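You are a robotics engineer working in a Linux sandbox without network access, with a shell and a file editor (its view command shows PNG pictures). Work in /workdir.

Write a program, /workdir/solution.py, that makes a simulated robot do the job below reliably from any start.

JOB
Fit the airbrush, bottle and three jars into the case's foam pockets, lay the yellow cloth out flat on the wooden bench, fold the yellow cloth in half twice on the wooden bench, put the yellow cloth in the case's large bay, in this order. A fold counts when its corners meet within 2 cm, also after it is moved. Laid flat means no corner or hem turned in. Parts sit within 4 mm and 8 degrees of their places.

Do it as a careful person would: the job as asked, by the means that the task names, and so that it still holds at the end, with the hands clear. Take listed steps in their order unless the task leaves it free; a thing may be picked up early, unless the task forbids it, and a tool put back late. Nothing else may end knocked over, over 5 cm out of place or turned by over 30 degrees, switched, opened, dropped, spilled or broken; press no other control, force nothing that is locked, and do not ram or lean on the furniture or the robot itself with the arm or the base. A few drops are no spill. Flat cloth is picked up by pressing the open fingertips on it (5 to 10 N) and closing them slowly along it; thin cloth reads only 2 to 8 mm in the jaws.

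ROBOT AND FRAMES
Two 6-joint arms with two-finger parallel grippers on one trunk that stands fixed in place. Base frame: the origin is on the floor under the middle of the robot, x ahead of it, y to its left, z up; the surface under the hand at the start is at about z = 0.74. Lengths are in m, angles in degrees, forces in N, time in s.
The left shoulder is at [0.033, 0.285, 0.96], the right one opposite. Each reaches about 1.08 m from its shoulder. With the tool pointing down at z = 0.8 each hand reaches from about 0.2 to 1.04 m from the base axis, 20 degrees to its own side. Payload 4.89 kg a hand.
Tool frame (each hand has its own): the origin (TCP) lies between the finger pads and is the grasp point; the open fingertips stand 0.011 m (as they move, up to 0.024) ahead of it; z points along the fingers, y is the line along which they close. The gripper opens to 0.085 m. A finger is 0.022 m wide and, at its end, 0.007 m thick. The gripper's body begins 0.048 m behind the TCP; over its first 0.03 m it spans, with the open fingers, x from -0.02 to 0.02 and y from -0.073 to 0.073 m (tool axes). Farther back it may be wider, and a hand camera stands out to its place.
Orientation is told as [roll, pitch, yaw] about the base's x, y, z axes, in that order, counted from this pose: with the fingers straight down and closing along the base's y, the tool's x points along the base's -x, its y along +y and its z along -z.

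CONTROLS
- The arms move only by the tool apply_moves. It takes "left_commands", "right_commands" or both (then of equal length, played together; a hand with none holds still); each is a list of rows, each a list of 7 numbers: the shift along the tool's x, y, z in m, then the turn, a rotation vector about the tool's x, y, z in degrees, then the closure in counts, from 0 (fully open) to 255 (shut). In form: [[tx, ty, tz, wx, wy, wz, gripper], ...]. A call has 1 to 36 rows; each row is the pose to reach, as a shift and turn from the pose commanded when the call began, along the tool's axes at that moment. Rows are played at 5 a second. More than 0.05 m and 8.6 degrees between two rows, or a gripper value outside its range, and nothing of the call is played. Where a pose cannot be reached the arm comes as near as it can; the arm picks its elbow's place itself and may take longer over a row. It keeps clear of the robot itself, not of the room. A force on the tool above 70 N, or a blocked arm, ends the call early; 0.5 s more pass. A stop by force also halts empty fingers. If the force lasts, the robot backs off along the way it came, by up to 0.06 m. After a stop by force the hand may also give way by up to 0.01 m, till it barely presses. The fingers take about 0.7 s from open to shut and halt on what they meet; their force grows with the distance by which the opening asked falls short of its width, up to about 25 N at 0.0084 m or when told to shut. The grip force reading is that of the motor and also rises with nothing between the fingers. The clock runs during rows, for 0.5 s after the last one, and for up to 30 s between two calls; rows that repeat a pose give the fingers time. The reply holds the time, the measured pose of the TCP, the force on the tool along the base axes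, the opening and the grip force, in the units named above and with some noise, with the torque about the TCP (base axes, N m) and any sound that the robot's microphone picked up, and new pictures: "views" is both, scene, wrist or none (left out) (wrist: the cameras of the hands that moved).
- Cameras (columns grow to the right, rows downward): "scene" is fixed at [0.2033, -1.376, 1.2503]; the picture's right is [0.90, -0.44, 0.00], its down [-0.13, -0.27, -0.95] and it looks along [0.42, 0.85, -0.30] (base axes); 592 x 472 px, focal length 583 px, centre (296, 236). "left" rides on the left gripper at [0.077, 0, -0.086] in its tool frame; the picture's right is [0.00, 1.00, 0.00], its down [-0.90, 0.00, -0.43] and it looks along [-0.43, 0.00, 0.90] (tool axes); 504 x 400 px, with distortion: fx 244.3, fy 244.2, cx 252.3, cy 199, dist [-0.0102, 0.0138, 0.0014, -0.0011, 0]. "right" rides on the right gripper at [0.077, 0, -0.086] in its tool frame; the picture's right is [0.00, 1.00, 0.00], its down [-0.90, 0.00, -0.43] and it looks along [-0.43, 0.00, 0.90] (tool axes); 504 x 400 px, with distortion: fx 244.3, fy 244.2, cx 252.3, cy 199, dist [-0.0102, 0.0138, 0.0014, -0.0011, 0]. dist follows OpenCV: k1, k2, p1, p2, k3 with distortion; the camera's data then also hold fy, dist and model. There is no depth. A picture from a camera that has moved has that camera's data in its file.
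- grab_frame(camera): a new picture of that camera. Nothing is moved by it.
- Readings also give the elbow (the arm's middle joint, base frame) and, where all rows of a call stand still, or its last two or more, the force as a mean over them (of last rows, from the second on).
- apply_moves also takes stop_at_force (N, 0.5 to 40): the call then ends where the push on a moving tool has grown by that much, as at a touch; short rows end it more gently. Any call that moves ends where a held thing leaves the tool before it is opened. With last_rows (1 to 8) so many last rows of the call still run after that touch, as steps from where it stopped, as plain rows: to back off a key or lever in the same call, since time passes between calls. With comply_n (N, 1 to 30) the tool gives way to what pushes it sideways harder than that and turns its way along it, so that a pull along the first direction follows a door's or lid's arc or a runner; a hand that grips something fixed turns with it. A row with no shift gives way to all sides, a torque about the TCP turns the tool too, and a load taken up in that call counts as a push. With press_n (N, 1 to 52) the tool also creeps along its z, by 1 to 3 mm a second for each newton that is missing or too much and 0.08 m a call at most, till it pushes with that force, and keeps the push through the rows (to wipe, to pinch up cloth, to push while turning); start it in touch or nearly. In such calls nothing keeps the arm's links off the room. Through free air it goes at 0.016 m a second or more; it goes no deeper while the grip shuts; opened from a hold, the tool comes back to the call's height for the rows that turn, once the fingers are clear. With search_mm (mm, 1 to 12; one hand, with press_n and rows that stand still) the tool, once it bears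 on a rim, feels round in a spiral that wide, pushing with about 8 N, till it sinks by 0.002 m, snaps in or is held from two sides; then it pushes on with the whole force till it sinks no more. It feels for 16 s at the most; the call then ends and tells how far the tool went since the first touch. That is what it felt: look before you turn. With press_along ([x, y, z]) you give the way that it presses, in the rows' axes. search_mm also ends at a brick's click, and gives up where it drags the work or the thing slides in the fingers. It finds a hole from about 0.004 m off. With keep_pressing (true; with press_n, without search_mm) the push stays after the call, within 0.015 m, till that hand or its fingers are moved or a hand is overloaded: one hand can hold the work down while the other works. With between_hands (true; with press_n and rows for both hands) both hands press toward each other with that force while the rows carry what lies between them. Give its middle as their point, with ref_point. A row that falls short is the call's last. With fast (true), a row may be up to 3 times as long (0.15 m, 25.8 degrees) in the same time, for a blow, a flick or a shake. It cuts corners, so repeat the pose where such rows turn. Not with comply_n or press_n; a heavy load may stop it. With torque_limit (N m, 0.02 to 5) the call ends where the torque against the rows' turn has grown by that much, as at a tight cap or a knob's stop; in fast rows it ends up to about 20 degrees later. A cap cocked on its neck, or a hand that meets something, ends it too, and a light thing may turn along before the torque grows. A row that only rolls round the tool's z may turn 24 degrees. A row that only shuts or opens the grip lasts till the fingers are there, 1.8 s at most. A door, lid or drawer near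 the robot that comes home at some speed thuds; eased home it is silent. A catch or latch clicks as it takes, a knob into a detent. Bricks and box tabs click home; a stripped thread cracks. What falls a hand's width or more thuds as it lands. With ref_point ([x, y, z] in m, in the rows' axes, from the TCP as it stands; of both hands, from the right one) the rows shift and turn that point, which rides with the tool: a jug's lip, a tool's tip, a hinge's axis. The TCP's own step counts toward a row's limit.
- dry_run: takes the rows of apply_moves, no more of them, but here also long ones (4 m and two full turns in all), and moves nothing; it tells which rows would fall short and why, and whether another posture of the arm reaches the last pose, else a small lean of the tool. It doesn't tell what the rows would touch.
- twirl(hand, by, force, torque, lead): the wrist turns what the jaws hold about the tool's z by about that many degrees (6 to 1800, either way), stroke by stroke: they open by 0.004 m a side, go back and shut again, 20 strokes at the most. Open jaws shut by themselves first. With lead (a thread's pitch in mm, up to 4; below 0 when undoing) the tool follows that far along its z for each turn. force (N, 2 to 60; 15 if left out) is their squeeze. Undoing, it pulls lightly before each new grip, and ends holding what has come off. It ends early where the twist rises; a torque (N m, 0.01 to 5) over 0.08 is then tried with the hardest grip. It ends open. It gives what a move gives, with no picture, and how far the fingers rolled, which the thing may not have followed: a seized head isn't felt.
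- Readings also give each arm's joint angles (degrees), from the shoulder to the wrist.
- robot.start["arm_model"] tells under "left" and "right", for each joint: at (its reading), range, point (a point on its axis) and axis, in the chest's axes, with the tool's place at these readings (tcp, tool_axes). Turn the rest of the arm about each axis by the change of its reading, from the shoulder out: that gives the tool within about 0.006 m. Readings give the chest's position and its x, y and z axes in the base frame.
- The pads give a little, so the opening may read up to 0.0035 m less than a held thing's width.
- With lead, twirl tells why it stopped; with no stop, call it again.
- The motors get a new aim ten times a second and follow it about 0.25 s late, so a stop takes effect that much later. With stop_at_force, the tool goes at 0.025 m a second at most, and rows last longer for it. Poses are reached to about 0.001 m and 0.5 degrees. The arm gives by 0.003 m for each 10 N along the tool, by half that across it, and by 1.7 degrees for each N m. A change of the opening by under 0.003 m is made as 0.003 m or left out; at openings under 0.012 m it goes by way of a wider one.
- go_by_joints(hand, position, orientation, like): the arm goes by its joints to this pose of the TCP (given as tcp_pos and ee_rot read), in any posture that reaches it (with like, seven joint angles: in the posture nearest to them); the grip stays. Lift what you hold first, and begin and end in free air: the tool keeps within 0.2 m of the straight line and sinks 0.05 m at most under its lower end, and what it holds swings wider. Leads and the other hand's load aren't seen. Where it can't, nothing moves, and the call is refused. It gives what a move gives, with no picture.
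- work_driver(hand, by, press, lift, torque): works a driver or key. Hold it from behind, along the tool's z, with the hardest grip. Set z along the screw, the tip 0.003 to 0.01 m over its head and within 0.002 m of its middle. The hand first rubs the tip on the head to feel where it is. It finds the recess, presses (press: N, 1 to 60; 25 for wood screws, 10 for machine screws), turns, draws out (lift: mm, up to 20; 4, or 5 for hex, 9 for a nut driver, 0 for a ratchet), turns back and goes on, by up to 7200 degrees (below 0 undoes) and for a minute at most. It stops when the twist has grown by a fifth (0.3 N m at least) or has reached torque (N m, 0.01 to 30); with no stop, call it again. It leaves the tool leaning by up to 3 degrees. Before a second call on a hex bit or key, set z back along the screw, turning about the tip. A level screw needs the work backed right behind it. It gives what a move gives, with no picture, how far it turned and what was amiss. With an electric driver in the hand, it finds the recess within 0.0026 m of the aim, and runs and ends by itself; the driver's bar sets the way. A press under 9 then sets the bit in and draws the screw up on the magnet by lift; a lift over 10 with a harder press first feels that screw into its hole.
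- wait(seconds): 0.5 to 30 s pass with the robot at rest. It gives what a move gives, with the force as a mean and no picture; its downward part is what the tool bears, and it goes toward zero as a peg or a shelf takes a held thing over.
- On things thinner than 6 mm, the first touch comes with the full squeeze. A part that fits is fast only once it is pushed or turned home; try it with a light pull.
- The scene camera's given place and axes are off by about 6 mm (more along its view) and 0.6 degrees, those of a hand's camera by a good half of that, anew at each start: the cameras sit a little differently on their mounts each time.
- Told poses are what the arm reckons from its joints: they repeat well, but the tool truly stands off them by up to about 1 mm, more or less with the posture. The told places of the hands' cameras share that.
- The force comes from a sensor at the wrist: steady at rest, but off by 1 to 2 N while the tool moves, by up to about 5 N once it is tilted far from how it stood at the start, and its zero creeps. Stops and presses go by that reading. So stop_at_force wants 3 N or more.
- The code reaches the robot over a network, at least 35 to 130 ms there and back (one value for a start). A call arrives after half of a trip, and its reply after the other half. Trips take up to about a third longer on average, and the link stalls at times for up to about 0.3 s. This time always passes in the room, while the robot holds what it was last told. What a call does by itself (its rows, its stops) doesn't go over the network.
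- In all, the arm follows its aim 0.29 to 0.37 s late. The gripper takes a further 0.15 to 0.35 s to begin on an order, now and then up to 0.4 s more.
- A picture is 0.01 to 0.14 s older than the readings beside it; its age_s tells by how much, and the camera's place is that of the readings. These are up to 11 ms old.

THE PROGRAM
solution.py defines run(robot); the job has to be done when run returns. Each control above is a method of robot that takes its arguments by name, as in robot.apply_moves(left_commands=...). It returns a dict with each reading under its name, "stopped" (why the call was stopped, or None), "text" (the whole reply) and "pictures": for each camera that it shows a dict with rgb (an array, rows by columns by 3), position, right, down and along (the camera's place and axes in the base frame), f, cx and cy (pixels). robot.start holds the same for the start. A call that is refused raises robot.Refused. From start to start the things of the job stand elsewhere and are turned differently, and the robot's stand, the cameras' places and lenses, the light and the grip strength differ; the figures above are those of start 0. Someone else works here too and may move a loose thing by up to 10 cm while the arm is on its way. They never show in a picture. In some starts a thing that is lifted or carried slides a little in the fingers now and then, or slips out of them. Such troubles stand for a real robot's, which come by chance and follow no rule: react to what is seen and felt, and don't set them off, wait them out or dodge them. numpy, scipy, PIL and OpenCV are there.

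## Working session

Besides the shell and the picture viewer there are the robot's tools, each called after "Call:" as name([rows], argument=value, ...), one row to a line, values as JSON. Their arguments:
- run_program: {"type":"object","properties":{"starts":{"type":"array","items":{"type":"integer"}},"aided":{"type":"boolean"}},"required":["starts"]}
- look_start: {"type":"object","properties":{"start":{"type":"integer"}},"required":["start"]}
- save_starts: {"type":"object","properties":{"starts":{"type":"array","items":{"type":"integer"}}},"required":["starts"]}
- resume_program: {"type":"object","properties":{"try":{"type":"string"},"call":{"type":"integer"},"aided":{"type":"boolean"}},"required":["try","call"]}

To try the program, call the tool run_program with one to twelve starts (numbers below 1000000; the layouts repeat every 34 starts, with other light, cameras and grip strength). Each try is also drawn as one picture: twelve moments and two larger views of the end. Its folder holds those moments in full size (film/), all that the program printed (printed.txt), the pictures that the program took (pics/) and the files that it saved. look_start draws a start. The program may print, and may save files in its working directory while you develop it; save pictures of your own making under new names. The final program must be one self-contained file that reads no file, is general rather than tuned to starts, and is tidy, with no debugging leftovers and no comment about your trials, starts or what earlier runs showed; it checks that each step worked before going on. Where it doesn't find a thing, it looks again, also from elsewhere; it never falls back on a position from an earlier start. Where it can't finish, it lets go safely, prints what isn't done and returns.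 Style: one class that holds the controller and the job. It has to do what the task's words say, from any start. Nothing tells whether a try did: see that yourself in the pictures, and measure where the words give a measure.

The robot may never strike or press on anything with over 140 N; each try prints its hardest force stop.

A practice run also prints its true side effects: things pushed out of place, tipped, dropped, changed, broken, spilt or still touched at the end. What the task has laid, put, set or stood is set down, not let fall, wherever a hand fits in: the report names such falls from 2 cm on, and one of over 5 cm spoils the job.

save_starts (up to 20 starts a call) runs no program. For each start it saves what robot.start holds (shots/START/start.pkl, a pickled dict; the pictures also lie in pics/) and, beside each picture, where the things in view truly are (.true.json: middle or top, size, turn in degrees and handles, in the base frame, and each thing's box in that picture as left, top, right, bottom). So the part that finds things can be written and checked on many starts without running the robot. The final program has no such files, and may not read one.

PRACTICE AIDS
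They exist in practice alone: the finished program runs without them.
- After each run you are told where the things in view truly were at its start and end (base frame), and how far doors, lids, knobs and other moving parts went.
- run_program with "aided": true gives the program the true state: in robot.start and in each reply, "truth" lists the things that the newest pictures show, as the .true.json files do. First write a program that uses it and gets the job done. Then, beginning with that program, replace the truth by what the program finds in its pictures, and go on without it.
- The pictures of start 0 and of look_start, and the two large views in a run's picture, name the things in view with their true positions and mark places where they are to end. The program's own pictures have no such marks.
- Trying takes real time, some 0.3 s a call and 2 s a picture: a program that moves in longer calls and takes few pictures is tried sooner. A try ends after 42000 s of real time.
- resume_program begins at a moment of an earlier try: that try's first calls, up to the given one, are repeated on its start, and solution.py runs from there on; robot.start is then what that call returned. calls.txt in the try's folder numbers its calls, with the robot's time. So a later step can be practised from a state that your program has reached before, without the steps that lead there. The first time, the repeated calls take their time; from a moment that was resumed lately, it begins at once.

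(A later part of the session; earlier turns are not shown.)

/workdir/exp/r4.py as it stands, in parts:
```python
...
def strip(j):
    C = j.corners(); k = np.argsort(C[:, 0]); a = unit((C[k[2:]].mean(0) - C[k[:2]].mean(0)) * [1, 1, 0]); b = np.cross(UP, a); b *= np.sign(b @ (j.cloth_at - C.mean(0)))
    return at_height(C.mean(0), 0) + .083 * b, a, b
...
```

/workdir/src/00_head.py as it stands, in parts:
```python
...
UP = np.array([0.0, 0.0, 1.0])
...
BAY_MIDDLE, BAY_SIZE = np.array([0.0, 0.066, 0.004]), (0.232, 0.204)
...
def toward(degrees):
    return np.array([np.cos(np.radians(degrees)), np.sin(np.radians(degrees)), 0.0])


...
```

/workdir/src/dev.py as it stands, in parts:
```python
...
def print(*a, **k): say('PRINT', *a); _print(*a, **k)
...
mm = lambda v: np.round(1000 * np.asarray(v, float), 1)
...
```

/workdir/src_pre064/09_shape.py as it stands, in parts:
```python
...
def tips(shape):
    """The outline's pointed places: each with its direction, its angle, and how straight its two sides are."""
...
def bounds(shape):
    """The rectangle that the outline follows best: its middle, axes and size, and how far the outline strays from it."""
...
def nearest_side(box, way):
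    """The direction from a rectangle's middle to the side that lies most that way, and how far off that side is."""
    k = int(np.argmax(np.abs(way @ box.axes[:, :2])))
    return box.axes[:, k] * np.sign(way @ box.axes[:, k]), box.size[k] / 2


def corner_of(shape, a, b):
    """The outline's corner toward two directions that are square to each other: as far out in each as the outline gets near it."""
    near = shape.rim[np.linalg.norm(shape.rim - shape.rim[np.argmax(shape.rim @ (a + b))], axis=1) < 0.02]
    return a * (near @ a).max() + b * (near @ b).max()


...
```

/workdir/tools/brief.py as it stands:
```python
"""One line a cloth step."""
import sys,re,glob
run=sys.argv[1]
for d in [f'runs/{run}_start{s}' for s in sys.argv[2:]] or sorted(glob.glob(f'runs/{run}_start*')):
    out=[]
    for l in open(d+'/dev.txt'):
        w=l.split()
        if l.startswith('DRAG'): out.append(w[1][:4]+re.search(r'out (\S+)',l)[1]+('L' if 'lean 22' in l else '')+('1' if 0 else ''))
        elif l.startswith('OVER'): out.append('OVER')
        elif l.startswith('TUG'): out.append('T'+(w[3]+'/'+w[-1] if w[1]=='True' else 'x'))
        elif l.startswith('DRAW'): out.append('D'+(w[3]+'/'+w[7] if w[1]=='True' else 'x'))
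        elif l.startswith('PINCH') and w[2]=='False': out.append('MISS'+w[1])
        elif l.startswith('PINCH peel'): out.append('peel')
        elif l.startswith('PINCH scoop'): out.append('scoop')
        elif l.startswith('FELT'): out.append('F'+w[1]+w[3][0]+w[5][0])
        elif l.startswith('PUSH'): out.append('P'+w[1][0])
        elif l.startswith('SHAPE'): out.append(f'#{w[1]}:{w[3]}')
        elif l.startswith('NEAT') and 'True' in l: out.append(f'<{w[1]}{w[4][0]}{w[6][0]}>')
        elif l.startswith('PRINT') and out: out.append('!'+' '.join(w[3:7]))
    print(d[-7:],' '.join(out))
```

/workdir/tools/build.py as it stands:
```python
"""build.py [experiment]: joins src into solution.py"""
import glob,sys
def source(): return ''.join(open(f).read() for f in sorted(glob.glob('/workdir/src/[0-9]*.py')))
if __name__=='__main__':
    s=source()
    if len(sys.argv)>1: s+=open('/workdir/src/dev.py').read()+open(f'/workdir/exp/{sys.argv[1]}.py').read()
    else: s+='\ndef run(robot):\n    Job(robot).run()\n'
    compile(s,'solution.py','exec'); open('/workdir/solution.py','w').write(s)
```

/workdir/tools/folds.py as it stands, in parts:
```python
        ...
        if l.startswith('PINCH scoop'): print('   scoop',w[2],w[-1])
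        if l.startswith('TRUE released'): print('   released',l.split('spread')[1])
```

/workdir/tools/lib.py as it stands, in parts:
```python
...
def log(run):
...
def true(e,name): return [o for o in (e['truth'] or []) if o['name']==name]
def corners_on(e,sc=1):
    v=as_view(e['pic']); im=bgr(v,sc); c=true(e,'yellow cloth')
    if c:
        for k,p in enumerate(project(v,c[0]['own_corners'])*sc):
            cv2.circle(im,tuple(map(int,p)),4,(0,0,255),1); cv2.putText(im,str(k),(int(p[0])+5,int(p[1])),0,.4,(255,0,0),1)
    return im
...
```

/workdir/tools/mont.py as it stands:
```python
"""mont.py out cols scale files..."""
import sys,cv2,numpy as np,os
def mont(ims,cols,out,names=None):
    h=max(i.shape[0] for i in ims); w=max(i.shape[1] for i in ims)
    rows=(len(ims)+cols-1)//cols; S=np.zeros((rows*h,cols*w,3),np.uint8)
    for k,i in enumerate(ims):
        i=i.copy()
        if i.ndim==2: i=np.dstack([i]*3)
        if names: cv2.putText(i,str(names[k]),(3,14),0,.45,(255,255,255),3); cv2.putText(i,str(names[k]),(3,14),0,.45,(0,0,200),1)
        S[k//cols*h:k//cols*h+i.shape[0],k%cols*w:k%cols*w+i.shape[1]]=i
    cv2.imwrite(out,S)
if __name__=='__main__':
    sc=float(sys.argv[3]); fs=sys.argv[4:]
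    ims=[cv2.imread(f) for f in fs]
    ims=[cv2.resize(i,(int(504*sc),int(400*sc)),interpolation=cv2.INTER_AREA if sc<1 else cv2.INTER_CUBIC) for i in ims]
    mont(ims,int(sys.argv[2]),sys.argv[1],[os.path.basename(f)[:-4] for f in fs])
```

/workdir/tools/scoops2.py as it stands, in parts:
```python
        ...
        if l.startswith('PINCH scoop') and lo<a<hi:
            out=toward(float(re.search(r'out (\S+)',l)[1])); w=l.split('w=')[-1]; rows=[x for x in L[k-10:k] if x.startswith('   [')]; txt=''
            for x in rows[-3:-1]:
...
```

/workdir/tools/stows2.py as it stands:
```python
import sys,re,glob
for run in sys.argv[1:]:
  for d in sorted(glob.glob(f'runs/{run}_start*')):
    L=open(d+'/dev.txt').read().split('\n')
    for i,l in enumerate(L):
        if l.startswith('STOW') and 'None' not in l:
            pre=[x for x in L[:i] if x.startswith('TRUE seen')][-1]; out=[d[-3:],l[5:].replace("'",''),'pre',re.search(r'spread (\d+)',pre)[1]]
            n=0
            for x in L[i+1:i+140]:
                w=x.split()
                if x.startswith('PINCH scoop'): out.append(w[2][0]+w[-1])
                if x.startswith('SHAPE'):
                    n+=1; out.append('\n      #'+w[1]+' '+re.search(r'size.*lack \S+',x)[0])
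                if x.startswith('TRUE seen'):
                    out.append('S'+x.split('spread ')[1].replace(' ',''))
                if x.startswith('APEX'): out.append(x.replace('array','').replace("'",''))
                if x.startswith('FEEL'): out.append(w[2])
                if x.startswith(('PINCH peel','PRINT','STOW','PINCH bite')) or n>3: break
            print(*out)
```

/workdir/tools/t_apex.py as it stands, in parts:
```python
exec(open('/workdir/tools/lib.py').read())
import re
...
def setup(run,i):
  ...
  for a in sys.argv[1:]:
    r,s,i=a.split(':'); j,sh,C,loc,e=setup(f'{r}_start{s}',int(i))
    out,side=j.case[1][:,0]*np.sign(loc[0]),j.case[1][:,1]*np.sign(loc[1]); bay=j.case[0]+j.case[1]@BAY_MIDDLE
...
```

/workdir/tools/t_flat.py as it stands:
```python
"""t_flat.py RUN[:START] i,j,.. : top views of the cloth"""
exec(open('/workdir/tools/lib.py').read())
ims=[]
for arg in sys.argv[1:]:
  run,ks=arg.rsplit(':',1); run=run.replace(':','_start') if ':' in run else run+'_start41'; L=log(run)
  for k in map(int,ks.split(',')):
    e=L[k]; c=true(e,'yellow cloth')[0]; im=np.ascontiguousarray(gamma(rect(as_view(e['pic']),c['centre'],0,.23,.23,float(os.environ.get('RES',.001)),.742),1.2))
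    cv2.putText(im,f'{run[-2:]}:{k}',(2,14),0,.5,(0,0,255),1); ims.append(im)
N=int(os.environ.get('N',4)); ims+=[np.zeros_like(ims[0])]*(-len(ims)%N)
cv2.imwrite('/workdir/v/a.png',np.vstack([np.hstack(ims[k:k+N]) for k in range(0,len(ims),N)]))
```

View /workdir/v/a.png

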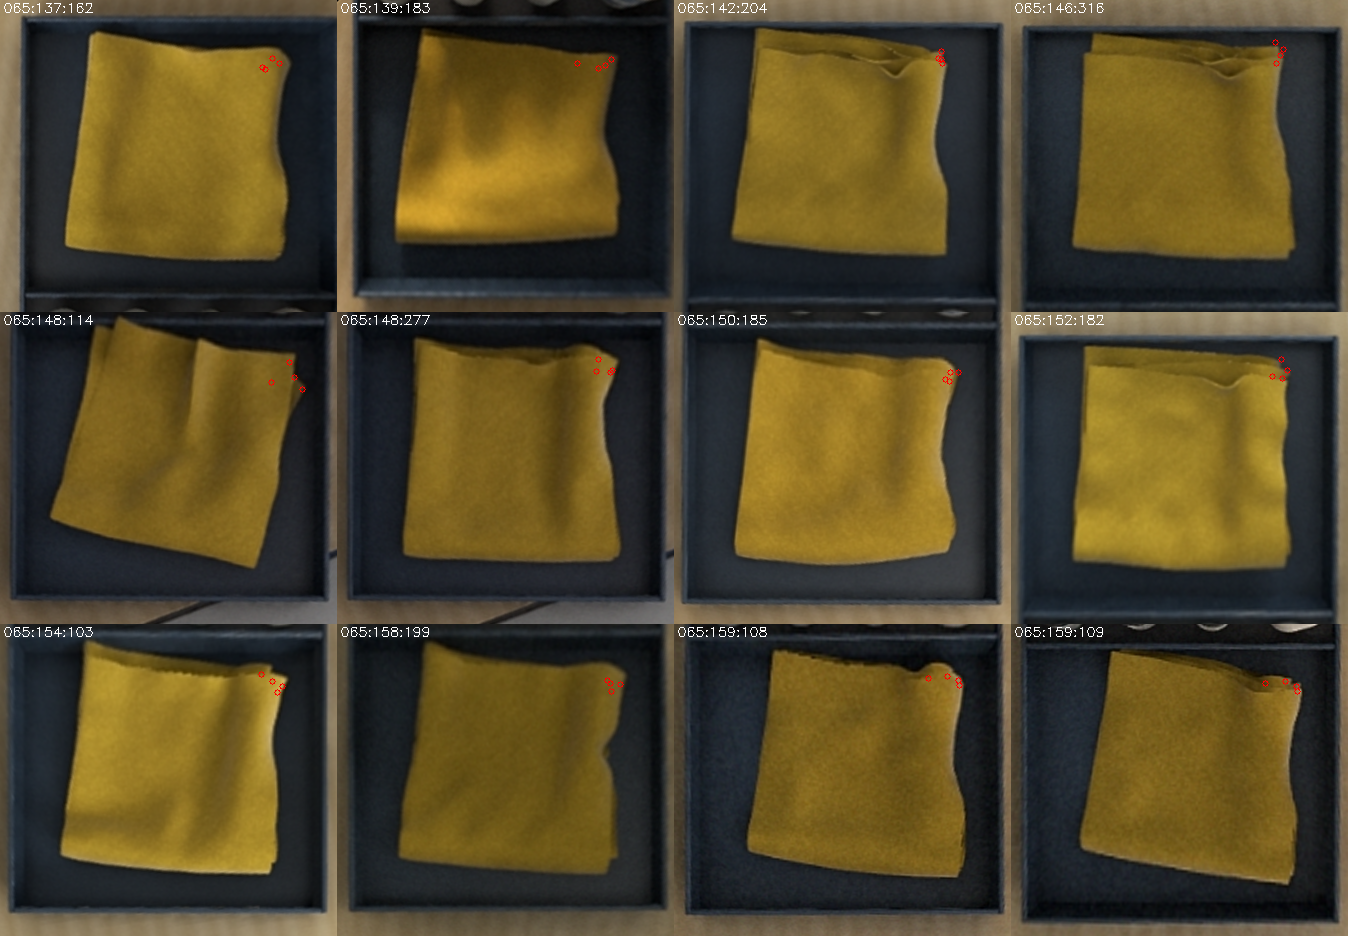

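```bash
cd /workdir && cat > /tmp/t_ap2.py <<'EOF'
__name__='x'; exec(open('/workdir/tools/t_apex.py').read())
ims=[]
for a in sys.argv[1:]:
    r,s,i=a.split(':'); row=[a]
    for k in (0,1):
        j,sh,C,loc,e=setup(f'{r}_start{s}',int(i)+k)
        if k==0: out,side=j.case[1][:,0]*np.sign(loc[0]),j.case[1][:,1]*np.sign(loc[1]); bay=j.case[0]+j.case[1]@BAY_MIDDLE
        ap=corner_of(sh,-out,-side); F=np.array([out,side]).T; b=bounds(sh); w=nearest_side(b,out)[0]
        row+=['apex',mm((ap-bay)@F).round(),'skew %.0f'%np.degrees(np.arctan2(w@side,w@out)),'C',str(mm((C[np.argsort(C[:,2])]-bay)@F).round().astype(int).tolist()).replace(' ',''),'\n           ']
    print(*row[:-1])
EOF
timeout 500 python3 /tmp/t_ap2.py 065:137:162 065:146:316 065:148:277 065:150:185 065:152:182 065:154:103 065:158:199 065:159:108; timeout 60 python3 tools/stows2.py 056 | cut -c1-170 | head -60
```

```text
065:137:162 apex [-82. -74.] skew -4 C [[75,71],[77,70],[83,78],[88,74]] 
            apex [-111.  -77.] skew -6 C [[67,70],[75,61],[77,70],[77,65]]
065:146:316 apex [-85. -72.] skew -3 C [[83,86],[76,91],[81,81],[78,74]] 
            apex [-104.  -77.] skew -5 C [[72,77],[65,80],[70,71],[68,62]]
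065:148:277 apex [-82. -70.] skew -2 C [[73,78],[74,87],[85,78],[84,77]] 
            apex [-105.  -76.] skew -4 C [[74,78],[65,77],[74,68],[75,72]]
065:150:185 apex [-86. -70.] skew -4 C [[82,71],[93,77],[86,77],[86,69]] 
            apex [-121.  -82.] skew -7 C [[58,64],[70,64],[65,60],[66,50]]
065:152:182 apex [-85. -71.] skew -3 C [[74,74],[82,87],[86,78],[83,72]] 
            apex [-106.  -77.] skew -3 C [[66,81],[62,80],[65,66],[68,73]]
065:154:103 apex [-86. -61.] skew -6 C [[83,79],[74,84],[91,75],[87,70]] 
            apex [-110.  -72.] skew -7 C [[73,73],[60,76],[76,66],[72,61]]
065:158:199 apex [-85. -63.] skew -5 C [[84,77],[81,80],[85,71],[92,77]] 
            apex [-108.  -73.] skew -9 C [[82,62],[72,67],[80,56],[80,61]]
065:159:108 apex [-76. -59.] skew -6 C [[84,83],[69,82],[92,80],[93,76]] 
            apex [-80. -56.] skew -9 C [[82,79],[66,78],[91,75],[92,71]]
106 True ([left], way 91 out -4) pre 16 Tw=7.7 
      #212 size [159.3 160.3] ex 13.9 lack 13.4 S18[[6,5,12],[-6,0,5],[-6,-6,5],[6,2,5]] APEX ([right], ([-35. , -10.5])) 
      #213 size [159.8 160.8] ex 11.7 lack 13.8 S18[[7,5,12],[-8,0,6],[-5,-6,5],[5,2,5]] True 
      #214 size [160. 160.] ex 12.1 lack 13.6 S18[[7,5,12],[-8,0,6],[-5,-6,5],[5,2,5]]
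107 True ([right], way 87 out 25) pre 7 Tw=7.7 
      #110 size [157.8 160.8] ex 17.0 lack 14.3 S20[[1,2,10],[2,-1,5],[-5,-1,24],[3,1,13]] APEX ([right], ([-40., -12.])) 
      #111 size [167.7 162.1] ex 5.4 lack 5.1 S13[[6,2,5],[-6,1,5],[-5,-3,10],[6,0,7]] False 
      #112 size [169.  165.1] ex 5.1 lack 4.4 S14[[3,1,5],[-10,1,5],[3,-2,9],[3,-1,7]] True 
      #113 size [169.4 164.5] ex 4.2 lack 4.0
110 True ([left], way 90 out 10) pre 8 Tw=8.5 
      #160 size [160.8 166.2] ex 12.6 lack 11.4 S11[[2,4,13],[0,-4,6],[0,-1,5],[-4,0,5]] APEX ([right], ([-22. ,  -6.6])) 
      #161 size [163.4 166.4] ex 9.6 lack 9.3 S14[[0,6,9],[3,-2,6],[3,0,5],[-6,-6,5]] False 
      #162 size [168.6 172.6] ex 2.3 lack 6.5 S23[[8,8,5],[3,-2,5],[0,0,5],[-11,-6,5]] True 
      #163 size [169.4 171.6] ex 2.5 lack 5.6
115 True ([right], way 89 out -107) pre 16 Tw=8.1 
      #102 size [159.1 162.8] ex 14.7 lack 11.3 S17[[-2,6,7],[5,4,5],[2,-6,18],[-6,-4,14]] APEX ([right], ([-40., -12.])) 
      #103 size [171.3 165. ] ex 4.6 lack 5.1 S16[[-1,0,5],[-3,8,5],[7,-4,10],[-2,-4,10]] True 
      #104 size [168.2 164.2] ex 8.5 lack 4.0 S16[[-2,0,5],[-2,8,5],[6,-4,9],[-2,-4,9]]
122 True ([right], way 90 out 13) pre 9 Tw=8.7 
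      #145 size [153.7 164.5] ex 12.4 lack 8.4 S20[[-4,1,7],[4,2,11],[1,4,21],[-2,-7,5]] APEX ([right], ([-22. ,  -6.6])) 
      #146 size [154.1 166. ] ex 12.3 lack 6.6 S16[[-2,3,7],[3,2,11],[1,2,19],[-2,-6,5]]
```

```bash
cd /workdir && cat > tools/fold2.py <<'EOF'
exec(open('/workdir/tools/lib.py').read())
import re
A=[]
for run in sys.argv[1:]:
  for d in sorted(glob.glob(f'runs/{run}_start*')):
    T=open(d+'/dev.txt').read().split('\n'); L=None
    for i,l in enumerate(T):
        if l.startswith('TRUE released'):
            L=L or log(d[5:]); sh=[int(x.split()[1]) for x in T[i:i+120] if x.startswith('SHAPE')][:2]
            pre=[int(x.split()[1]) for x in T[:i] if x.startswith('SHAPE')][-1]
            sc=[x for x in T[:i] if x.startswith('PINCH scoop')][-1]; way=-toward(float(re.search(r'out (\S+)',sc)[1]))
            if not sh: continue
            get=lambda k:true(L[k],'yellow cloth')[0]
            C0=np.array(get(pre)['own_corners']); side=np.cross(UP,way); side*=np.sign((C0.mean(0)-get(pre)['centre'])@side)
            F=np.array([way,side,UP]).T; o=np.argsort(C0@way); top,bot=o[:2],o[2:]
            bot=bot[np.argsort(C0[bot,2])]; top=top[np.argsort(-C0[top,2])]; order=[*bot,*top]
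            row=[d[5:8],d[-3:],sc.split()[-1],'pairs',mm((C0[bot[1]]-C0[bot[0]])@F)[:2].round(),mm((C0[top[0]]-C0[top[1]])@F)[:2].round()]
            for k in sh:
                C=np.array(get(k)['own_corners']); X=(C[order]-C[bot].mean(0)*[1,1,0]-.74*UP)@F
                row+=['|',str(mm(X).round().astype(int).tolist()).replace(' ','')]
            if np.abs(X).max()<.03: A.append(X)
            print(*row)
A=np.array(A); print(len(A),'mean',mm(A.mean(0)).tolist(),'sd',mm(A.std(0)).tolist())
EOF
timeout 500 python3 tools/fold2.py 056 065
```

```text
056 104 w=4.4 pairs [ 2. 23.] [-1. 23.] | [[-1,-12,9],[1,12,12],[-20,14,7],[-7,-12,13]]
056 106 w=7.1 pairs [1. 6.] [2. 1.] | [[0,-3,1],[0,3,3],[-5,1,5],[-12,1,13]] | [[0,-3,1],[0,3,3],[-5,2,5],[-10,5,11]]
056 107 w=4.8 pairs [1. 3.] [ 3. -7.] | [[-1,-2,1],[1,2,3],[-2,-3,4],[2,-1,6]] | [[-1,-2,1],[1,2,3],[-2,-3,4],[2,2,6]]
056 109 w=4.4 pairs [ 3. -5.] [-3.  5.] | [[-2,2,1],[2,-2,1],[-4,7,4],[-4,5,9]] | [[-2,2,1],[2,-2,1],[-2,14,3],[-2,20,8]]
056 110 w=4.4 pairs [ 0. 14.] [ -2. -14.] | [[0,-8,1],[0,8,4],[-18,3,6],[-3,2,6]] | [[-1,-8,1],[1,8,2],[9,9,1],[1,12,4]]
056 110 w=6.4 pairs [-1.  2.] [5. 1.] | [[0,-1,1],[0,1,3],[3,-3,3],[-3,-6,9]] | [[0,0,1],[0,0,3],[3,0,3],[-3,2,8]]
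056 115 w=8.1 pairs [3. 1.] [-2. -7.] | [[-1,0,1],[1,0,3],[-11,-4,12],[-4,-2,13]] | [[-2,0,1],[2,0,3],[-10,-4,12],[-4,-2,12]]
056 122 w=7.2 pairs [1. 8.] [2. 8.] | [[0,-4,1],[0,4,2],[2,3,5],[4,-3,7]] | [[0,-4,1],[0,4,2],[2,2,5],[6,-2,8]]
065 137 w=4.3 pairs [-6.  5.] [-7. -4.] | [[3,-2,1],[-3,2,2],[6,-3,4],[1,-4,9]] | [[3,-2,1],[-3,2,2],[6,-2,5],[3,-2,9]]
065 139 w=4.9 pairs [ 7. -5.] [5. 3.] | [[-4,2,1],[4,-2,1],[4,-2,9],[6,-2,11]] | [[-4,3,1],[4,-3,1],[4,-3,9],[6,-1,11]]
065 139 w=5.1 pairs [9. 5.] [-1. -5.] | [[-4,-2,1],[4,2,2],[-12,-30,5],[-14,-8,35]] | [[-4,-2,1],[4,2,2],[-16,-30,5],[-14,1,15]]
065 142 w=6.5 pairs [2. 2.] [4. 2.] | [[-1,-1,1],[1,1,4],[-8,1,5],[-12,-2,8]] | [[-1,-1,1],[1,1,4],[-9,2,5],[-10,1,7]]
065 142 w=6.8 pairs [  0. -11.] [2. 1.] | [[0,6,1],[0,-6,1],[-6,10,9],[-2,10,12]] | [[0,6,1],[0,-6,1],[-5,10,9],[-1,10,12]]
065 145 w=6.4 pairs [-2.  7.] [ -4. -13.] | [[-3,-1,1],[3,1,3],[-6,-13,17],[-2,-3,16]] | [[-3,-1,1],[3,1,3],[-6,-15,11],[0,-3,10]]
065 146 w=4.9 pairs [-4.  3.] [-1.  7.] | [[2,-2,1],[-2,2,2],[-7,4,9],[-14,0,10]] | [[2,-1,1],[-2,1,2],[-8,4,9],[-13,4,10]]
065 148 w=7.2 pairs [-1.  2.] [5. 2.] | [[0,-1,1],[0,1,3],[-1,3,6],[15,-15,5]] | [[0,-1,1],[0,1,3],[-2,3,6],[15,-14,5]]
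065 148 w=6.5 pairs [2. 7.] [-7. -4.] | [[-1,-4,1],[1,4,3],[-6,-6,15],[-5,-4,14]] | [[-1,-4,1],[1,4,4],[-5,-4,14],[-5,-2,12]]
065 150 w=4.3 pairs [-3.  6.] [-5. -2.] | [[1,-3,1],[-1,3,4],[0,-2,6],[-126,-71,6]] | [[8,-2,7],[-8,2,3],[-2,-4,29],[-116,-69,6]]
065 150 w=6.5 pairs [ 1. -7.] [-1.  7.] | [[0,4,1],[0,-4,1],[-2,0,7],[-12,-5,12]] | [[0,3,1],[0,-3,1],[-2,1,7],[-12,-2,13]]
065 152 w=6.5 pairs [ 1. -6.] [-3. -5.] | [[0,3,2],[0,-3,1],[-11,-8,14],[-8,-1,16]] | [[0,3,3],[0,-3,1],[-10,-6,14],[-8,-1,15]]
065 154 w=7.3 pairs [2. 6.] [4. 3.] | [[-2,-2,1],[2,2,2],[-4,0,10],[-12,-2,10]] | [[-2,-2,1],[2,2,2],[-4,0,9],[-10,0,10]]
065 158 w=6.4 pairs [2. 4.] [10.  9.] | [[-1,-2,1],[1,2,2],[-1,0,4],[6,-13,8]] | [[-1,-2,1],[1,2,2],[-1,-1,4],[6,-12,8]]
065 159 w=7.3 pairs [1. 4.] [-3. -4.] | [[-1,-2,1],[1,2,3],[-8,-2,7],[-2,0,5]] | [[-1,-2,1],[1,2,3],[-6,2,6],[-2,0,5]]
065 159 w=4.3 pairs [-1.  9.] [-4. -5.] | [[0,-4,1],[0,4,4],[-10,1,9],[2,-2,9]] | [[0,-4,1],[0,4,4],[-10,2,10],[2,-2,9]]
22 mean [[-0.7, -1.5, 1.5], [0.7, 1.5, 2.8], [-3.8, 1.2, 7.2], [-2.0, -0.0, 9.4]] sd [[1.3, 3.7, 1.7], [1.3, 3.7, 2.2], [6.3, 6.5, 3.5], [6.8, 7.3, 2.8]]
```

```bash
cd /workdir && cat > /tmp/nf.py <<'EOF'
import glob,re
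for d in sorted(glob.glob('runs/065_start*')):
    T=open(d+'/dev.txt').read().split('\n'); last=None
    for i,l in enumerate(T):
        if l.startswith('SHAPE'): sh=l
        if l.startswith('TRUE seen'): tr=l
        if l.startswith('NEAT 0') and 'True' in l and sh!=last:
            last=sh; w=l.split()
            if w[4]=='False' or w[6]=='False': print(d[-3:],w[2],w[4][0],w[6][0],re.sub(r'sure \S+ | tips.*','',sh[6:]),re.search(r'sides.*\] spread',tr)[0][:-7])
EOF
python3 /tmp/nf.py; timeout 60 python3 tools/brief.py 065 145 155 152 146
```

```text
137 1.0 F T 126 area 1.01 size [334.1 331.4] ex 3.4 lack 8.8 blunt [1.1 9.4 4.1 5.3] sides [334. 326. 326. 329.] diag [467. 462.] z [9. 1. 4. 1.]
137 1.0 F T 127 area 1.01 size [329.5 333.9] ex 4.0 lack 11.9 blunt [ 1.9 12.8  3.5  4.8] sides [331. 323. 324. 333.] diag [468. 460.] z [11.  1.  4.  1.]
137 1.0 F T 128 area 1.02 size [333.7 332.6] ex 3.5 lack 8.4 blunt [2.  9.5 3.  3.3] sides [334. 327. 328. 334.] diag [470. 465.] z [9. 1. 4. 1.]
137 1.0 F T 138 area 1.01 size [329.5 336.1] ex 2.3 lack 11.4 blunt [14.   0.6  2.9  1.9] sides [333. 323. 332. 336.] diag [474. 462.] z [1. 2. 1. 1.]
137 1.0 F T 139 area 1.02 size [335.5 333.9] ex 2.9 lack 8.6 blunt [9.1 0.8 2.1 2.4] sides [335. 327. 336. 336.] diag [476. 467.] z [1. 2. 1. 1.]
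139 1.0 F T 124 area 0.99 size [327.9 330.8] ex 3.4 lack 15.2 blunt [4.5 0.7 0.6 5.8] sides [325. 326. 332. 331.] diag [466. 463.] z [3. 7. 3. 1.]
139 1.0 F T 125 area 1.00 size [335.1 326.9] ex 4.9 lack 15.0 blunt [4.7 0.4 1.9 4.1] sides [326. 329. 335. 332.] diag [470. 465.] z [3. 7. 1. 1.]
139 1.0 F T 164 area 1.03 size [333.9 336.3] ex 3.4 lack 8.0 blunt [ 1.6  5.8  1.2 11.7] sides [326. 334. 337. 334.] diag [477. 463.] z [1. 1. 1. 1.]
139 1.22 T F 252 area 1.01 size [331.5 330.9] ex 8.9 lack 9.4 blunt [ 3.1  3.8  4.4 11.4] sides [330. 320. 319. 329.] diag [465. 452.] z [ 1.  8.  1. 21.]
145 1.0 F T 154 area 1.01 size [332.9 333. ] ex 3.7 lack 7.8 blunt [11.3  0.6  6.4  1.8] sides [326. 334. 330. 327.] diag [457. 474.] z [7. 1. 1. 3.]
146 1.0 T F 215 area 0.97 size [325.  326.4] ex 5.3 lack 5.8 blunt [2.9 0.6 7.  5.7] sides [329. 321. 323. 318.] diag [459. 453.] z [1. 6. 1. 1.]
146 1.08 F T 272 area 0.99 size [324.8 332.9] ex 6.4 lack 13.3 blunt [ 1.6  8.1  2.  11.8] sides [324. 324. 326. 326.] diag [467. 452.] z [1. 6. 2. 1.]
148 1.0 F T 262 area 1.01 size [330.  332.2] ex 8.1 lack 4.9 blunt [3.6 2.6 5.6 5.8] sides [330. 323. 332. 325.] diag [466. 460.] z [ 1. 11.  2.  1.]
152 1.0 F T 135 area 1.00 size [330.4 330.8] ex 10.2 lack 5.9 blunt [5.9 2.2 2.9 6.4] sides [329. 326. 323. 331.] diag [464. 462.] z [3. 5. 4. 3.]
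154 1.0 F T 77 area 1.00 size [329.  331.4] ex 5.5 lack 10.6 blunt [ 0.8  1.2 12.5  1.8] sides [334. 335. 321. 334.] diag [462. 474.] z [1. 1. 1. 1.]
154 1.0 F T 78 area 1.00 size [332.4 327.1] ex 3.5 lack 9.5 blunt [ 1.7  0.3 11.1  3.4] sides [333. 330. 321. 335.] diag [461. 471.] z [1. 1. 1. 1.]
155 1.0 T F 189 area 1.03 size [336.2 332.8] ex 2.3 lack 6.5 blunt [9.5 2.8 3.6 4.2] sides [336. 333. 318. 321.] diag [472. 452.] z [ 5.  1.  1. 13.]
155 1.26 T F 265 area 0.98 size [329.9 324.9] ex 3.8 lack 8.9 blunt [11.3  4.3  3.9 13.5] sides [326. 329. 294. 317.] diag [454. 440.] z [1. 2. 1. 1.]
tart145 Pb Pc #114:0.19 open['left', #125:0.50 spre-180L #129:0.45 open['left', #139:0.55 spre-180L #143:0.84 D87/133.0 #144:0.90 D91/133.0 #145:0.93 D9/-133.0 #146:0.97 D5/0.0 #147:0.97 T5/95 #148:0.99 D92/0.0 #149:0.99 T1/53 #150:1.00 spre-180L #154:1.01 <0FT> <0FT> D93/-133.0 #155:1.01 <0TT> F0TT #156:1.02 fold-90 #160:0.52 <1TT> F1TF #161:0.52 MISSscoop #163:0.50 <1TT> F1TF #164:0.50 scoop #167:0.26 <2TT> F2FF #168:0.25 F2FF #169:0.25 MISSpeel #171:0.25 MISSpeel #173:0.25 MISSpeel #175:0.25 MISSpeel #177:0.26 peel open['left', #191:0.57 spre-180L #195:0.90 D170/0.0 #196:0.99 <0TT> F0TT #198:1.00 fold-90 #202:0.52 <1TF> F1TF #203:0.52 MISSscoop #205:0.51 <1TF> F1TF #206:0.51 MISSscoop #208:0.51 <1TF> F1FF #209:0.51 F1FF #210:0.51 peel open['left'] #224:0.36 peel open['left', #234:0.41 spre-180L #238:0.48 open['left', #248:0.41 spre-180L #252:0.55 MISSbite !the jaws missed the #254:0.55 open['left', #264:0.38 spre-180L #268:0.48 open['left', #278:0.43 spre-180L #282:0.46 open['left', #292:0.46 spre-180L !time is up')
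tart155 #80:0.23 !the hanging cloth isn't #86:0.18 open['left', #96:0.54 spre0 #100:0.88 D94/133.0 #102:0.88 D105/0.0 #103:0.89 D15/0.0 #104:0.91 D107/-133.0 #105:0.91 Tx spre0 #109:0.98 D6/-133.0 #110:0.98 D96/0.0 #111:0.99 T-173/94 #112:1.01 <0TT> F0TT #113:1.01 fold-90 #117:0.55 peel open['left', #127:0.51 !no free corner of #129:0.54 MISSbite !the jaws missed the #132:0.55 open['left', #142:0.49 !no free corner of #143:0.50 open['left', #153:0.47 spre0 #157:0.41 open['left', #167:0.41 spre0 #171:0.77 spre-180L #175:0.95 D176/133.0 #176:1.01 D87/133.0 #177:1.00 T-1/99 #178:1.01 Dx Tx spre-180L OVER #182:0.91 spre0 #186:0.95 D177/133.0 #187:1.00 D179/-133.0 #188:1.01 T-179/97 #189:1.03 <0TF> F0TF #190:1.02 fold-90 #194:0.52 <1TF> F1TF #195:0.53 MISSscoop #197:0.51 <1TF> F1FF #198:0.51 F1FF #199:0.51 MISSpeel #201:0.50 MISSpeel #203:0.50 peel open['left', #213:0.37 spre0 #217:0.90 D89/-133.0 #218:0.88 D76/133.0 #219:0.90 D174/133.0 #220:0.87 spre-180L #224:0.90 D2/0.0 #225:0.98 D94/0.0 #226:0.99 T5/101 #227:1.00 Tx spre0 OVER #231:0.87 spre-180L #236:0.91 D7/0.0 #237:0.86 D95/133.0 #238:0.95 D0/133.0 #239:0.84 T-2/84 #240:1.00 D91/-133.0 #241:0.99 T-87/67 #242:1.00 spre0 #246:0.99 Dx T178/93 #247:1.01 D179/133.0 #248:1.00 D89/133.0 #249:1.01 Tx spre0 OVER #253:0.85 spre-180L #257:0.99 D2/0.0 #258:0.98 D93/0.0 #259:0.99 T3/94 #260:1.00 D93/133.0 #261:1.01 Tx spre-180L #265:0.98 <0TF> F0TF #267:1.01 fold-90 #271:0.52 <1TT> F1FF #272:0.52 F1FF #273:0.52 !time is up')
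tart152 Pb Pc #71:0.20 open['left', #86:0.48 spre-180L #90:0.48 open['left', #100:0.45 spre-180L #104:0.46 open['left', #114:0.48 !no free corner of #116:0.49 open['left', #126:0.53 spre-180L #130:0.60 spre-180L #134:0.96 D179/0.0 #135:1.00 <0FT> <0FT> D89/0.0 #136:1.01 <0TT> F0FT #137:1.01 F0FT #138:1.01 <0TT> T-0/99 #139:1.02 <0TT> F0TT #141:1.02 fold-90 #145:0.52 <1TT> F1TF #146:0.52 MISSscoop #148:0.51 <1TF> F1FF #149:0.52 F1FF #150:0.52 peel open['left', #160:0.61 spre-180L #164:0.95 D177/0.0 #165:0.95 D87/0.0 #166:0.96 T-3/87 #167:1.02 <0TT> F0TT #169:1.02 fold-90 #173:0.52 <1TT> F1TT #174:0.52 scoop #177:0.26 <2TT> F2TF #178:0.26 scoop #182:0.26 #183:0.26 <2TT> F2TF #184:0.26 !5393 18.8 Pc !case has moved
tart146 Pb #156:0.17 !the hanging cloth isn't #163:0.14 !the hanging cloth isn't #170:0.15 open['left', #180:0.41 spre-180L #184:0.36 open['left', #202:0.55 spre-180L #206:0.88 D86/-133.0 #207:0.88 D84/-133.0 #208:0.87 spre170L #212:0.92 D165/0.0 #213:0.96 D76/133.0 #215:0.97 <0TF> F0TF #217:0.97 fold-90 #221:0.51 <1TT> F1TF #222:0.51 MISSscoop #224:0.49 peel open['left', #238:0.52 spre-180L #243:0.79 T11/66 #244:0.93 D93/133.0 #245:0.95 D176/-133.0 #246:0.93 T-87/53 #247:0.96 D180/0.0 #248:0.95 spre170L #252:0.94 D87/-133.0 #253:0.95 D175/0.0 #254:0.95 T176/61 #255:0.95 Tx spre0 OVER #259:0.85 spre170L #263:0.93 D172/0.0 #264:0.90 D83/133.0 #265:0.88 T-7/79 #266:0.95 D83/0.0 #267:0.95 Tx spre170L #271:0.93 D174/0.0 #272:0.99 <0FT> <0FT> D83/133.0 #273:0.99 T-9/95 #274:1.00 <0TT> F0TT #276:1.01 fold-90 #280:0.51 <1TT> F1TT #281:0.51 MISSscoop #283:0.48 <1TT> F1TT #284:0.49 MISSscoop #286:0.48 <1FT> peel open['left', #296:0.56 spre-180L #300:0.89 D5/0.0 #301:0.99 <0TT> F0FT #302:1.01 F0TT #303:1.01 fold-90 #307:0.51 <1TT> F1TT #308:0.52 scoop #311:0.26 <2TT> F2TF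 #312:0.26 scoop #316:0.25 #317:0.25 <2TT> F2TF #318:0.25 !8323 16.8
```

```bash
cd /workdir && rm -f v/a.png && RES=.0022 N=6 timeout 300 python3 tools/t_flat.py 065:145:234,238,248,252,264,268,278,282 065:152:86,90,100,104 065:159:194,198,208,212 065:155:153,157; grep -A14 "^SHAPE 264" runs/065_start145/dev.txt | grep -v "^   \[" | cut -c1-260; awk '/^SHAPE 264/,/^SHAPE 268/' runs/065_start145/dev.txt | grep "^PINCH\|^STRETCH\|^TRUE\|^DRAG" | cut -c1-220
```

```text
SHAPE 264 area 0.38 sure 0.95 size [290.5 161.7] ex 64.0 lack 49.1 blunt [68.4 52.4 14.6 12.7] tips [(64, 12), (88, 6)]
FREE 87
TRUE seen open 0.38 sides [280. 276. 310. 309.] diag [397.  43.] z [26.  6.  1.  9.] spread 397
SIDES [(112, 61)] try -118  
  look 265 left pinched call 1555
PINCH spread True [('l', [668.0, 168.0], 31)] l c1 [-16.   3.  -4.] w=3.6
TRUE seen open 0.38 sides [280. 276. 310. 309.] diag [397.  43.] z [26.  6.  1.  9.] spread 397
PINCH spread True [('l', [668.0, 168.0], 31)] l c1 [-16.   3.  -4.] w=3.6
STRETCH 0.279
DRAG spread ['left', 'right'] end [0.5125 0.1375] out -180 swing -38 lean 22 gap 0.049
TRUE dragged open 0.41 sides [284. 271. 280. 320.] diag [436.  57.] z [65. 73.  1. 34.] spread 436
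```

View /workdir/v/a.png

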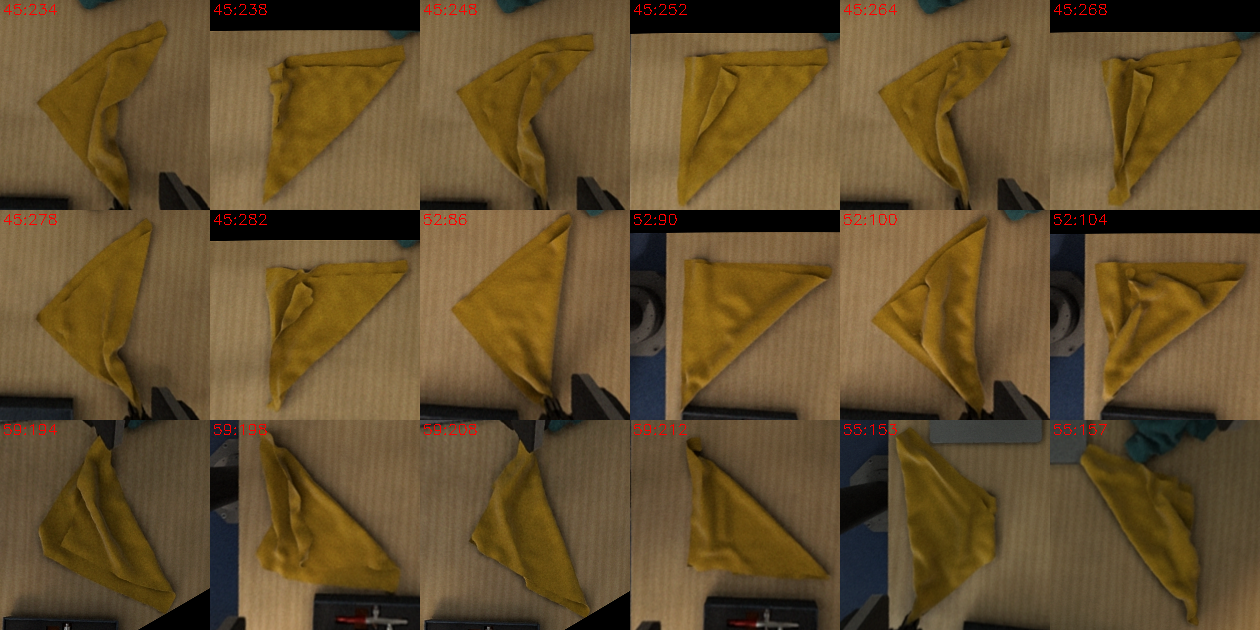

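```bash
cd /workdir && cat > tools/spreads2.py <<'EOF'
import glob,re,sys
R=[]
for run in sys.argv[1:]:
  for d in sorted(glob.glob(f'runs/{run}_start*')):
    T=open(d+'/dev.txt').read().split('\n')
    for i,l in enumerate(T):
        if l.startswith('SHAPE'): sh=l.split()
        if l.startswith('TRUE seen'): tr=l
        if l.startswith('SIDES'): si=l
        if l.startswith('PINCH spread') and l.count('w=')==1:
            nx=next((x.split() for x in T[i:i+80] if x.startswith('SHAPE')),None)
            if nx: R.append((float(l.split('w=')[1].strip("']")),f"{d[5:8]}:{d[-3:]}:{sh[1]},{nx[1]} {sh[3]}->{nx[3]} gap {min(map(float,re.search(r'diag .(.*?)]',tr)[1].split())):.0f} {'LW' if 'lengthwise' in si else ''}",l.split('] ',1)[1].split('w=')[0]))
for r in sorted(R): print(*r)
EOF
timeout 60 python3 tools/spreads2.py 065 056; grep -h "^PINCH spread" runs/065_start*/dev.txt | grep "|" | grep -o "w=[0-9.]*" | cut -c3- | sort -n | uniq -c | tr '\n' ' '
```

```text
2.1 056:122:119,123 0.49->0.74 gap 24  l c0 [ 24. -36.  46.] 
2.3 056:102:67,71 0.42->0.90 gap 76  l c1 [ 14. -25.  45.] 
2.3 056:110:121,125 0.41->0.81 gap 104  l c3 [16. -3. 42.] 
2.3 056:110:89,93 0.53->0.63 gap 127 LW l c2 [14. 12. 37.] 
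2.3 056:119:151,155 0.40->0.71 gap 47  l c3 [ 16. -15.  31.] 
2.3 056:119:99,103 0.47->0.91 gap 188  l c3 [ 19. -10.  37.] 
2.3 065:146:202,206 0.55->0.88 gap 65  l c2 [ 17. -16.  34.] 
2.4 056:104:165,169 0.44->0.86 gap 64  l c0 [-42.   6.   6.] 
2.4 056:106:188,192 0.50->0.71 gap 155 LW l c0 [20. 12. 29.] 
2.4 056:117:132,136 0.51->0.85 gap 81  l c0 [ 27. -12.  35.] 
2.4 056:117:166,170 0.53->0.91 gap 120  l c0 [ 15. -11.  37.] 
2.4 056:117:81,85 0.45->0.83 gap 96  l c2 [19. -8. 34.] 
2.4 065:139:150,154 0.49->0.77 gap 16  l c2 [-7. -5. 47.] 
2.4 065:145:139,143 0.55->0.84 gap 68  l c0 [ 21. -12.  33.] 
2.4 065:145:191,195 0.57->0.90 gap 102  l c0 [21. -8. 33.] 
2.4 065:155:96,100 0.54->0.88 gap 91 LW l c2 [-26.  32.  32.] 
2.4 065:159:142,146 0.52->0.90 gap 70  r c0 [17. 16. 30.] 
2.4 065:159:85,89 0.46->0.73 gap 106 LW r c2 [20. -7. 37.] 
2.5 056:109:95,99 0.50->0.88 gap 82  l c2 [26. 11. 23.] 
2.5 056:115:77,81 0.48->0.73 gap 80  l c0 [-36.   4.  18.] 
2.5 065:137:114,118 0.49->0.69 gap 75  l c2 [ 17. -11.  38.] 
2.5 065:150:121,125 0.49->0.75 gap 61  l c2 [26.  3. 21.] 
2.5 065:150:166,170 0.52->0.99 gap 61  l c3 [17.  7. 27.] 
2.5 065:152:160,164 0.61->0.95 gap 96  l c2 [ 18. -10.  34.] 
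2.6 056:107:85,89 0.51->0.86 gap 84  l c0 [-21.  -8.  38.] 
2.6 056:123:81,85 0.51->0.78 gap 25  l c2 [-4. -3. 48.] 
2.7 056:104:90,94 0.50->0.88 gap 68  l c2 [ 0. 13. 46.] 
2.7 056:113:69,73 0.54->0.68 gap 83  r c0 [-40.  -6.  21.] 
2.7 056:122:81,85 0.46->0.43 gap 116 LW l c2 [-22.   6.  34.] 
2.7 065:139:204,208 0.40->0.85 gap 28  l c3 [-13.  -5.  44.] 
2.7 065:146:238,243 0.52->0.79 gap 35  l c2 [-22.   9.  46.] 
2.7 065:146:296,300 0.56->0.89 gap 63  l c0 [-24.   4.  45.] 
2.8 065:145:234,238 0.41->0.48 gap 36  l c1 [-5.  1. 10.] 
2.8 065:145:248,252 0.41->0.55 gap 44  l c1 [-15.   3.  -5.] 
2.8 065:145:278,282 0.43->0.46 gap 26  l c1 [-17.  -1.  12.] 
2.8 065:155:167,171 0.41->0.77 gap 84  l c3 [ -9. -11.  46.] 
2.8 065:158:160,164 0.42->0.89 gap 77 LW l c1 [15. 24. 45.] 
2.9 065:142:179,183 0.56->0.71 gap 68  l c0 [-17.  -9.  36.] 
2.9 065:142:85,89 0.49->1.01 gap 32  l c2 [ 32. -26.  33.] 
2.9 065:148:214,218 0.51->0.87 gap 83  r c3 [ 18. -23.  29.] 
2.9 065:148:240,244 0.39->0.74 gap 65  r c3 [ 10. -13.  27.] 
3.2 065:139:113,117 0.51->0.80 gap 70  l c0 [-12.  14.  32.] 
3.2 065:142:125,129 0.58->0.85 gap 35  l c0 [-11.   0.  14.] 
3.2 065:148:200,204 0.55->0.53 gap 38  r c1 [ 6. 16.  3.] 
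3.2 065:150:93,97 0.54->0.75 gap 89  l c0 [-18. -12.  33.] 
3.2 065:152:100,104 0.45->0.46 gap 56  l c2 [ 7.  2. 24.] 
3.2 065:152:126,130 0.53->0.60 gap 106 LW l c0 [19. 15. 29.] 
3.2 065:155:213,217 0.37->0.90 gap 62  l c3 [33. 19.  7.] 
3.2 065:159:194,198 0.51->0.52 gap 28  r c3 [-16.   0.  -4.] 
3.4 065:146:180,184 0.41->0.36 gap 64  l c0 [22. -6. 32.] 
3.5 065:159:222,226 0.41->0.69 gap 36  r c1 [ 4. -0. 25.] 
3.6 056:109:169,173 0.46->0.46 gap 149 LW l c2 [-18.  16.  34.] 
3.6 065:142:111,115 0.51->0.46 gap 47  l c0 [-0. -0. 12.] 
3.6 065:145:264,268 0.38->0.48 gap 43  l c1 [-16.   3.  -4.] 
3.6 065:155:153,157 0.47->0.41 gap 84  l c3 [  5. -20.  47.] 
4.1 065:159:208,212 0.41->0.44 gap 23  r c1 [ 8.  3. 28.] 
4.3 065:142:225,229 0.45->0.78 gap 150 LW l c3 [-20.  10.  38.] 
5.8 065:142:71,75 0.25->0.36 gap 59 LW l c2 [48. 15. 22.] 
6.0 065:145:125,129 0.50->0.45 gap 23  l c2 [12. -2. 22.] 
6.8 065:152:86,90 0.48->0.48 gap 20  l c2 [ 8. -2. 23.] 
10.3 065:154:69,74 0.49->0.95 gap 43  l c0 [-17.  -3.   1.] 
12.4 065:148:90,94 0.54->0.78 gap 162  r c2 [-17.   6.  41.] 
      1 1.9       1 2.2       6 2.3      31 2.4      16 2.5      11 2.7       4 2.8       8 2.9       1 3.0      15 3.2       4 3.5       1 4.3       1 7.3       1 10.8       1 11.9       2 12.0       2 12.4 
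```

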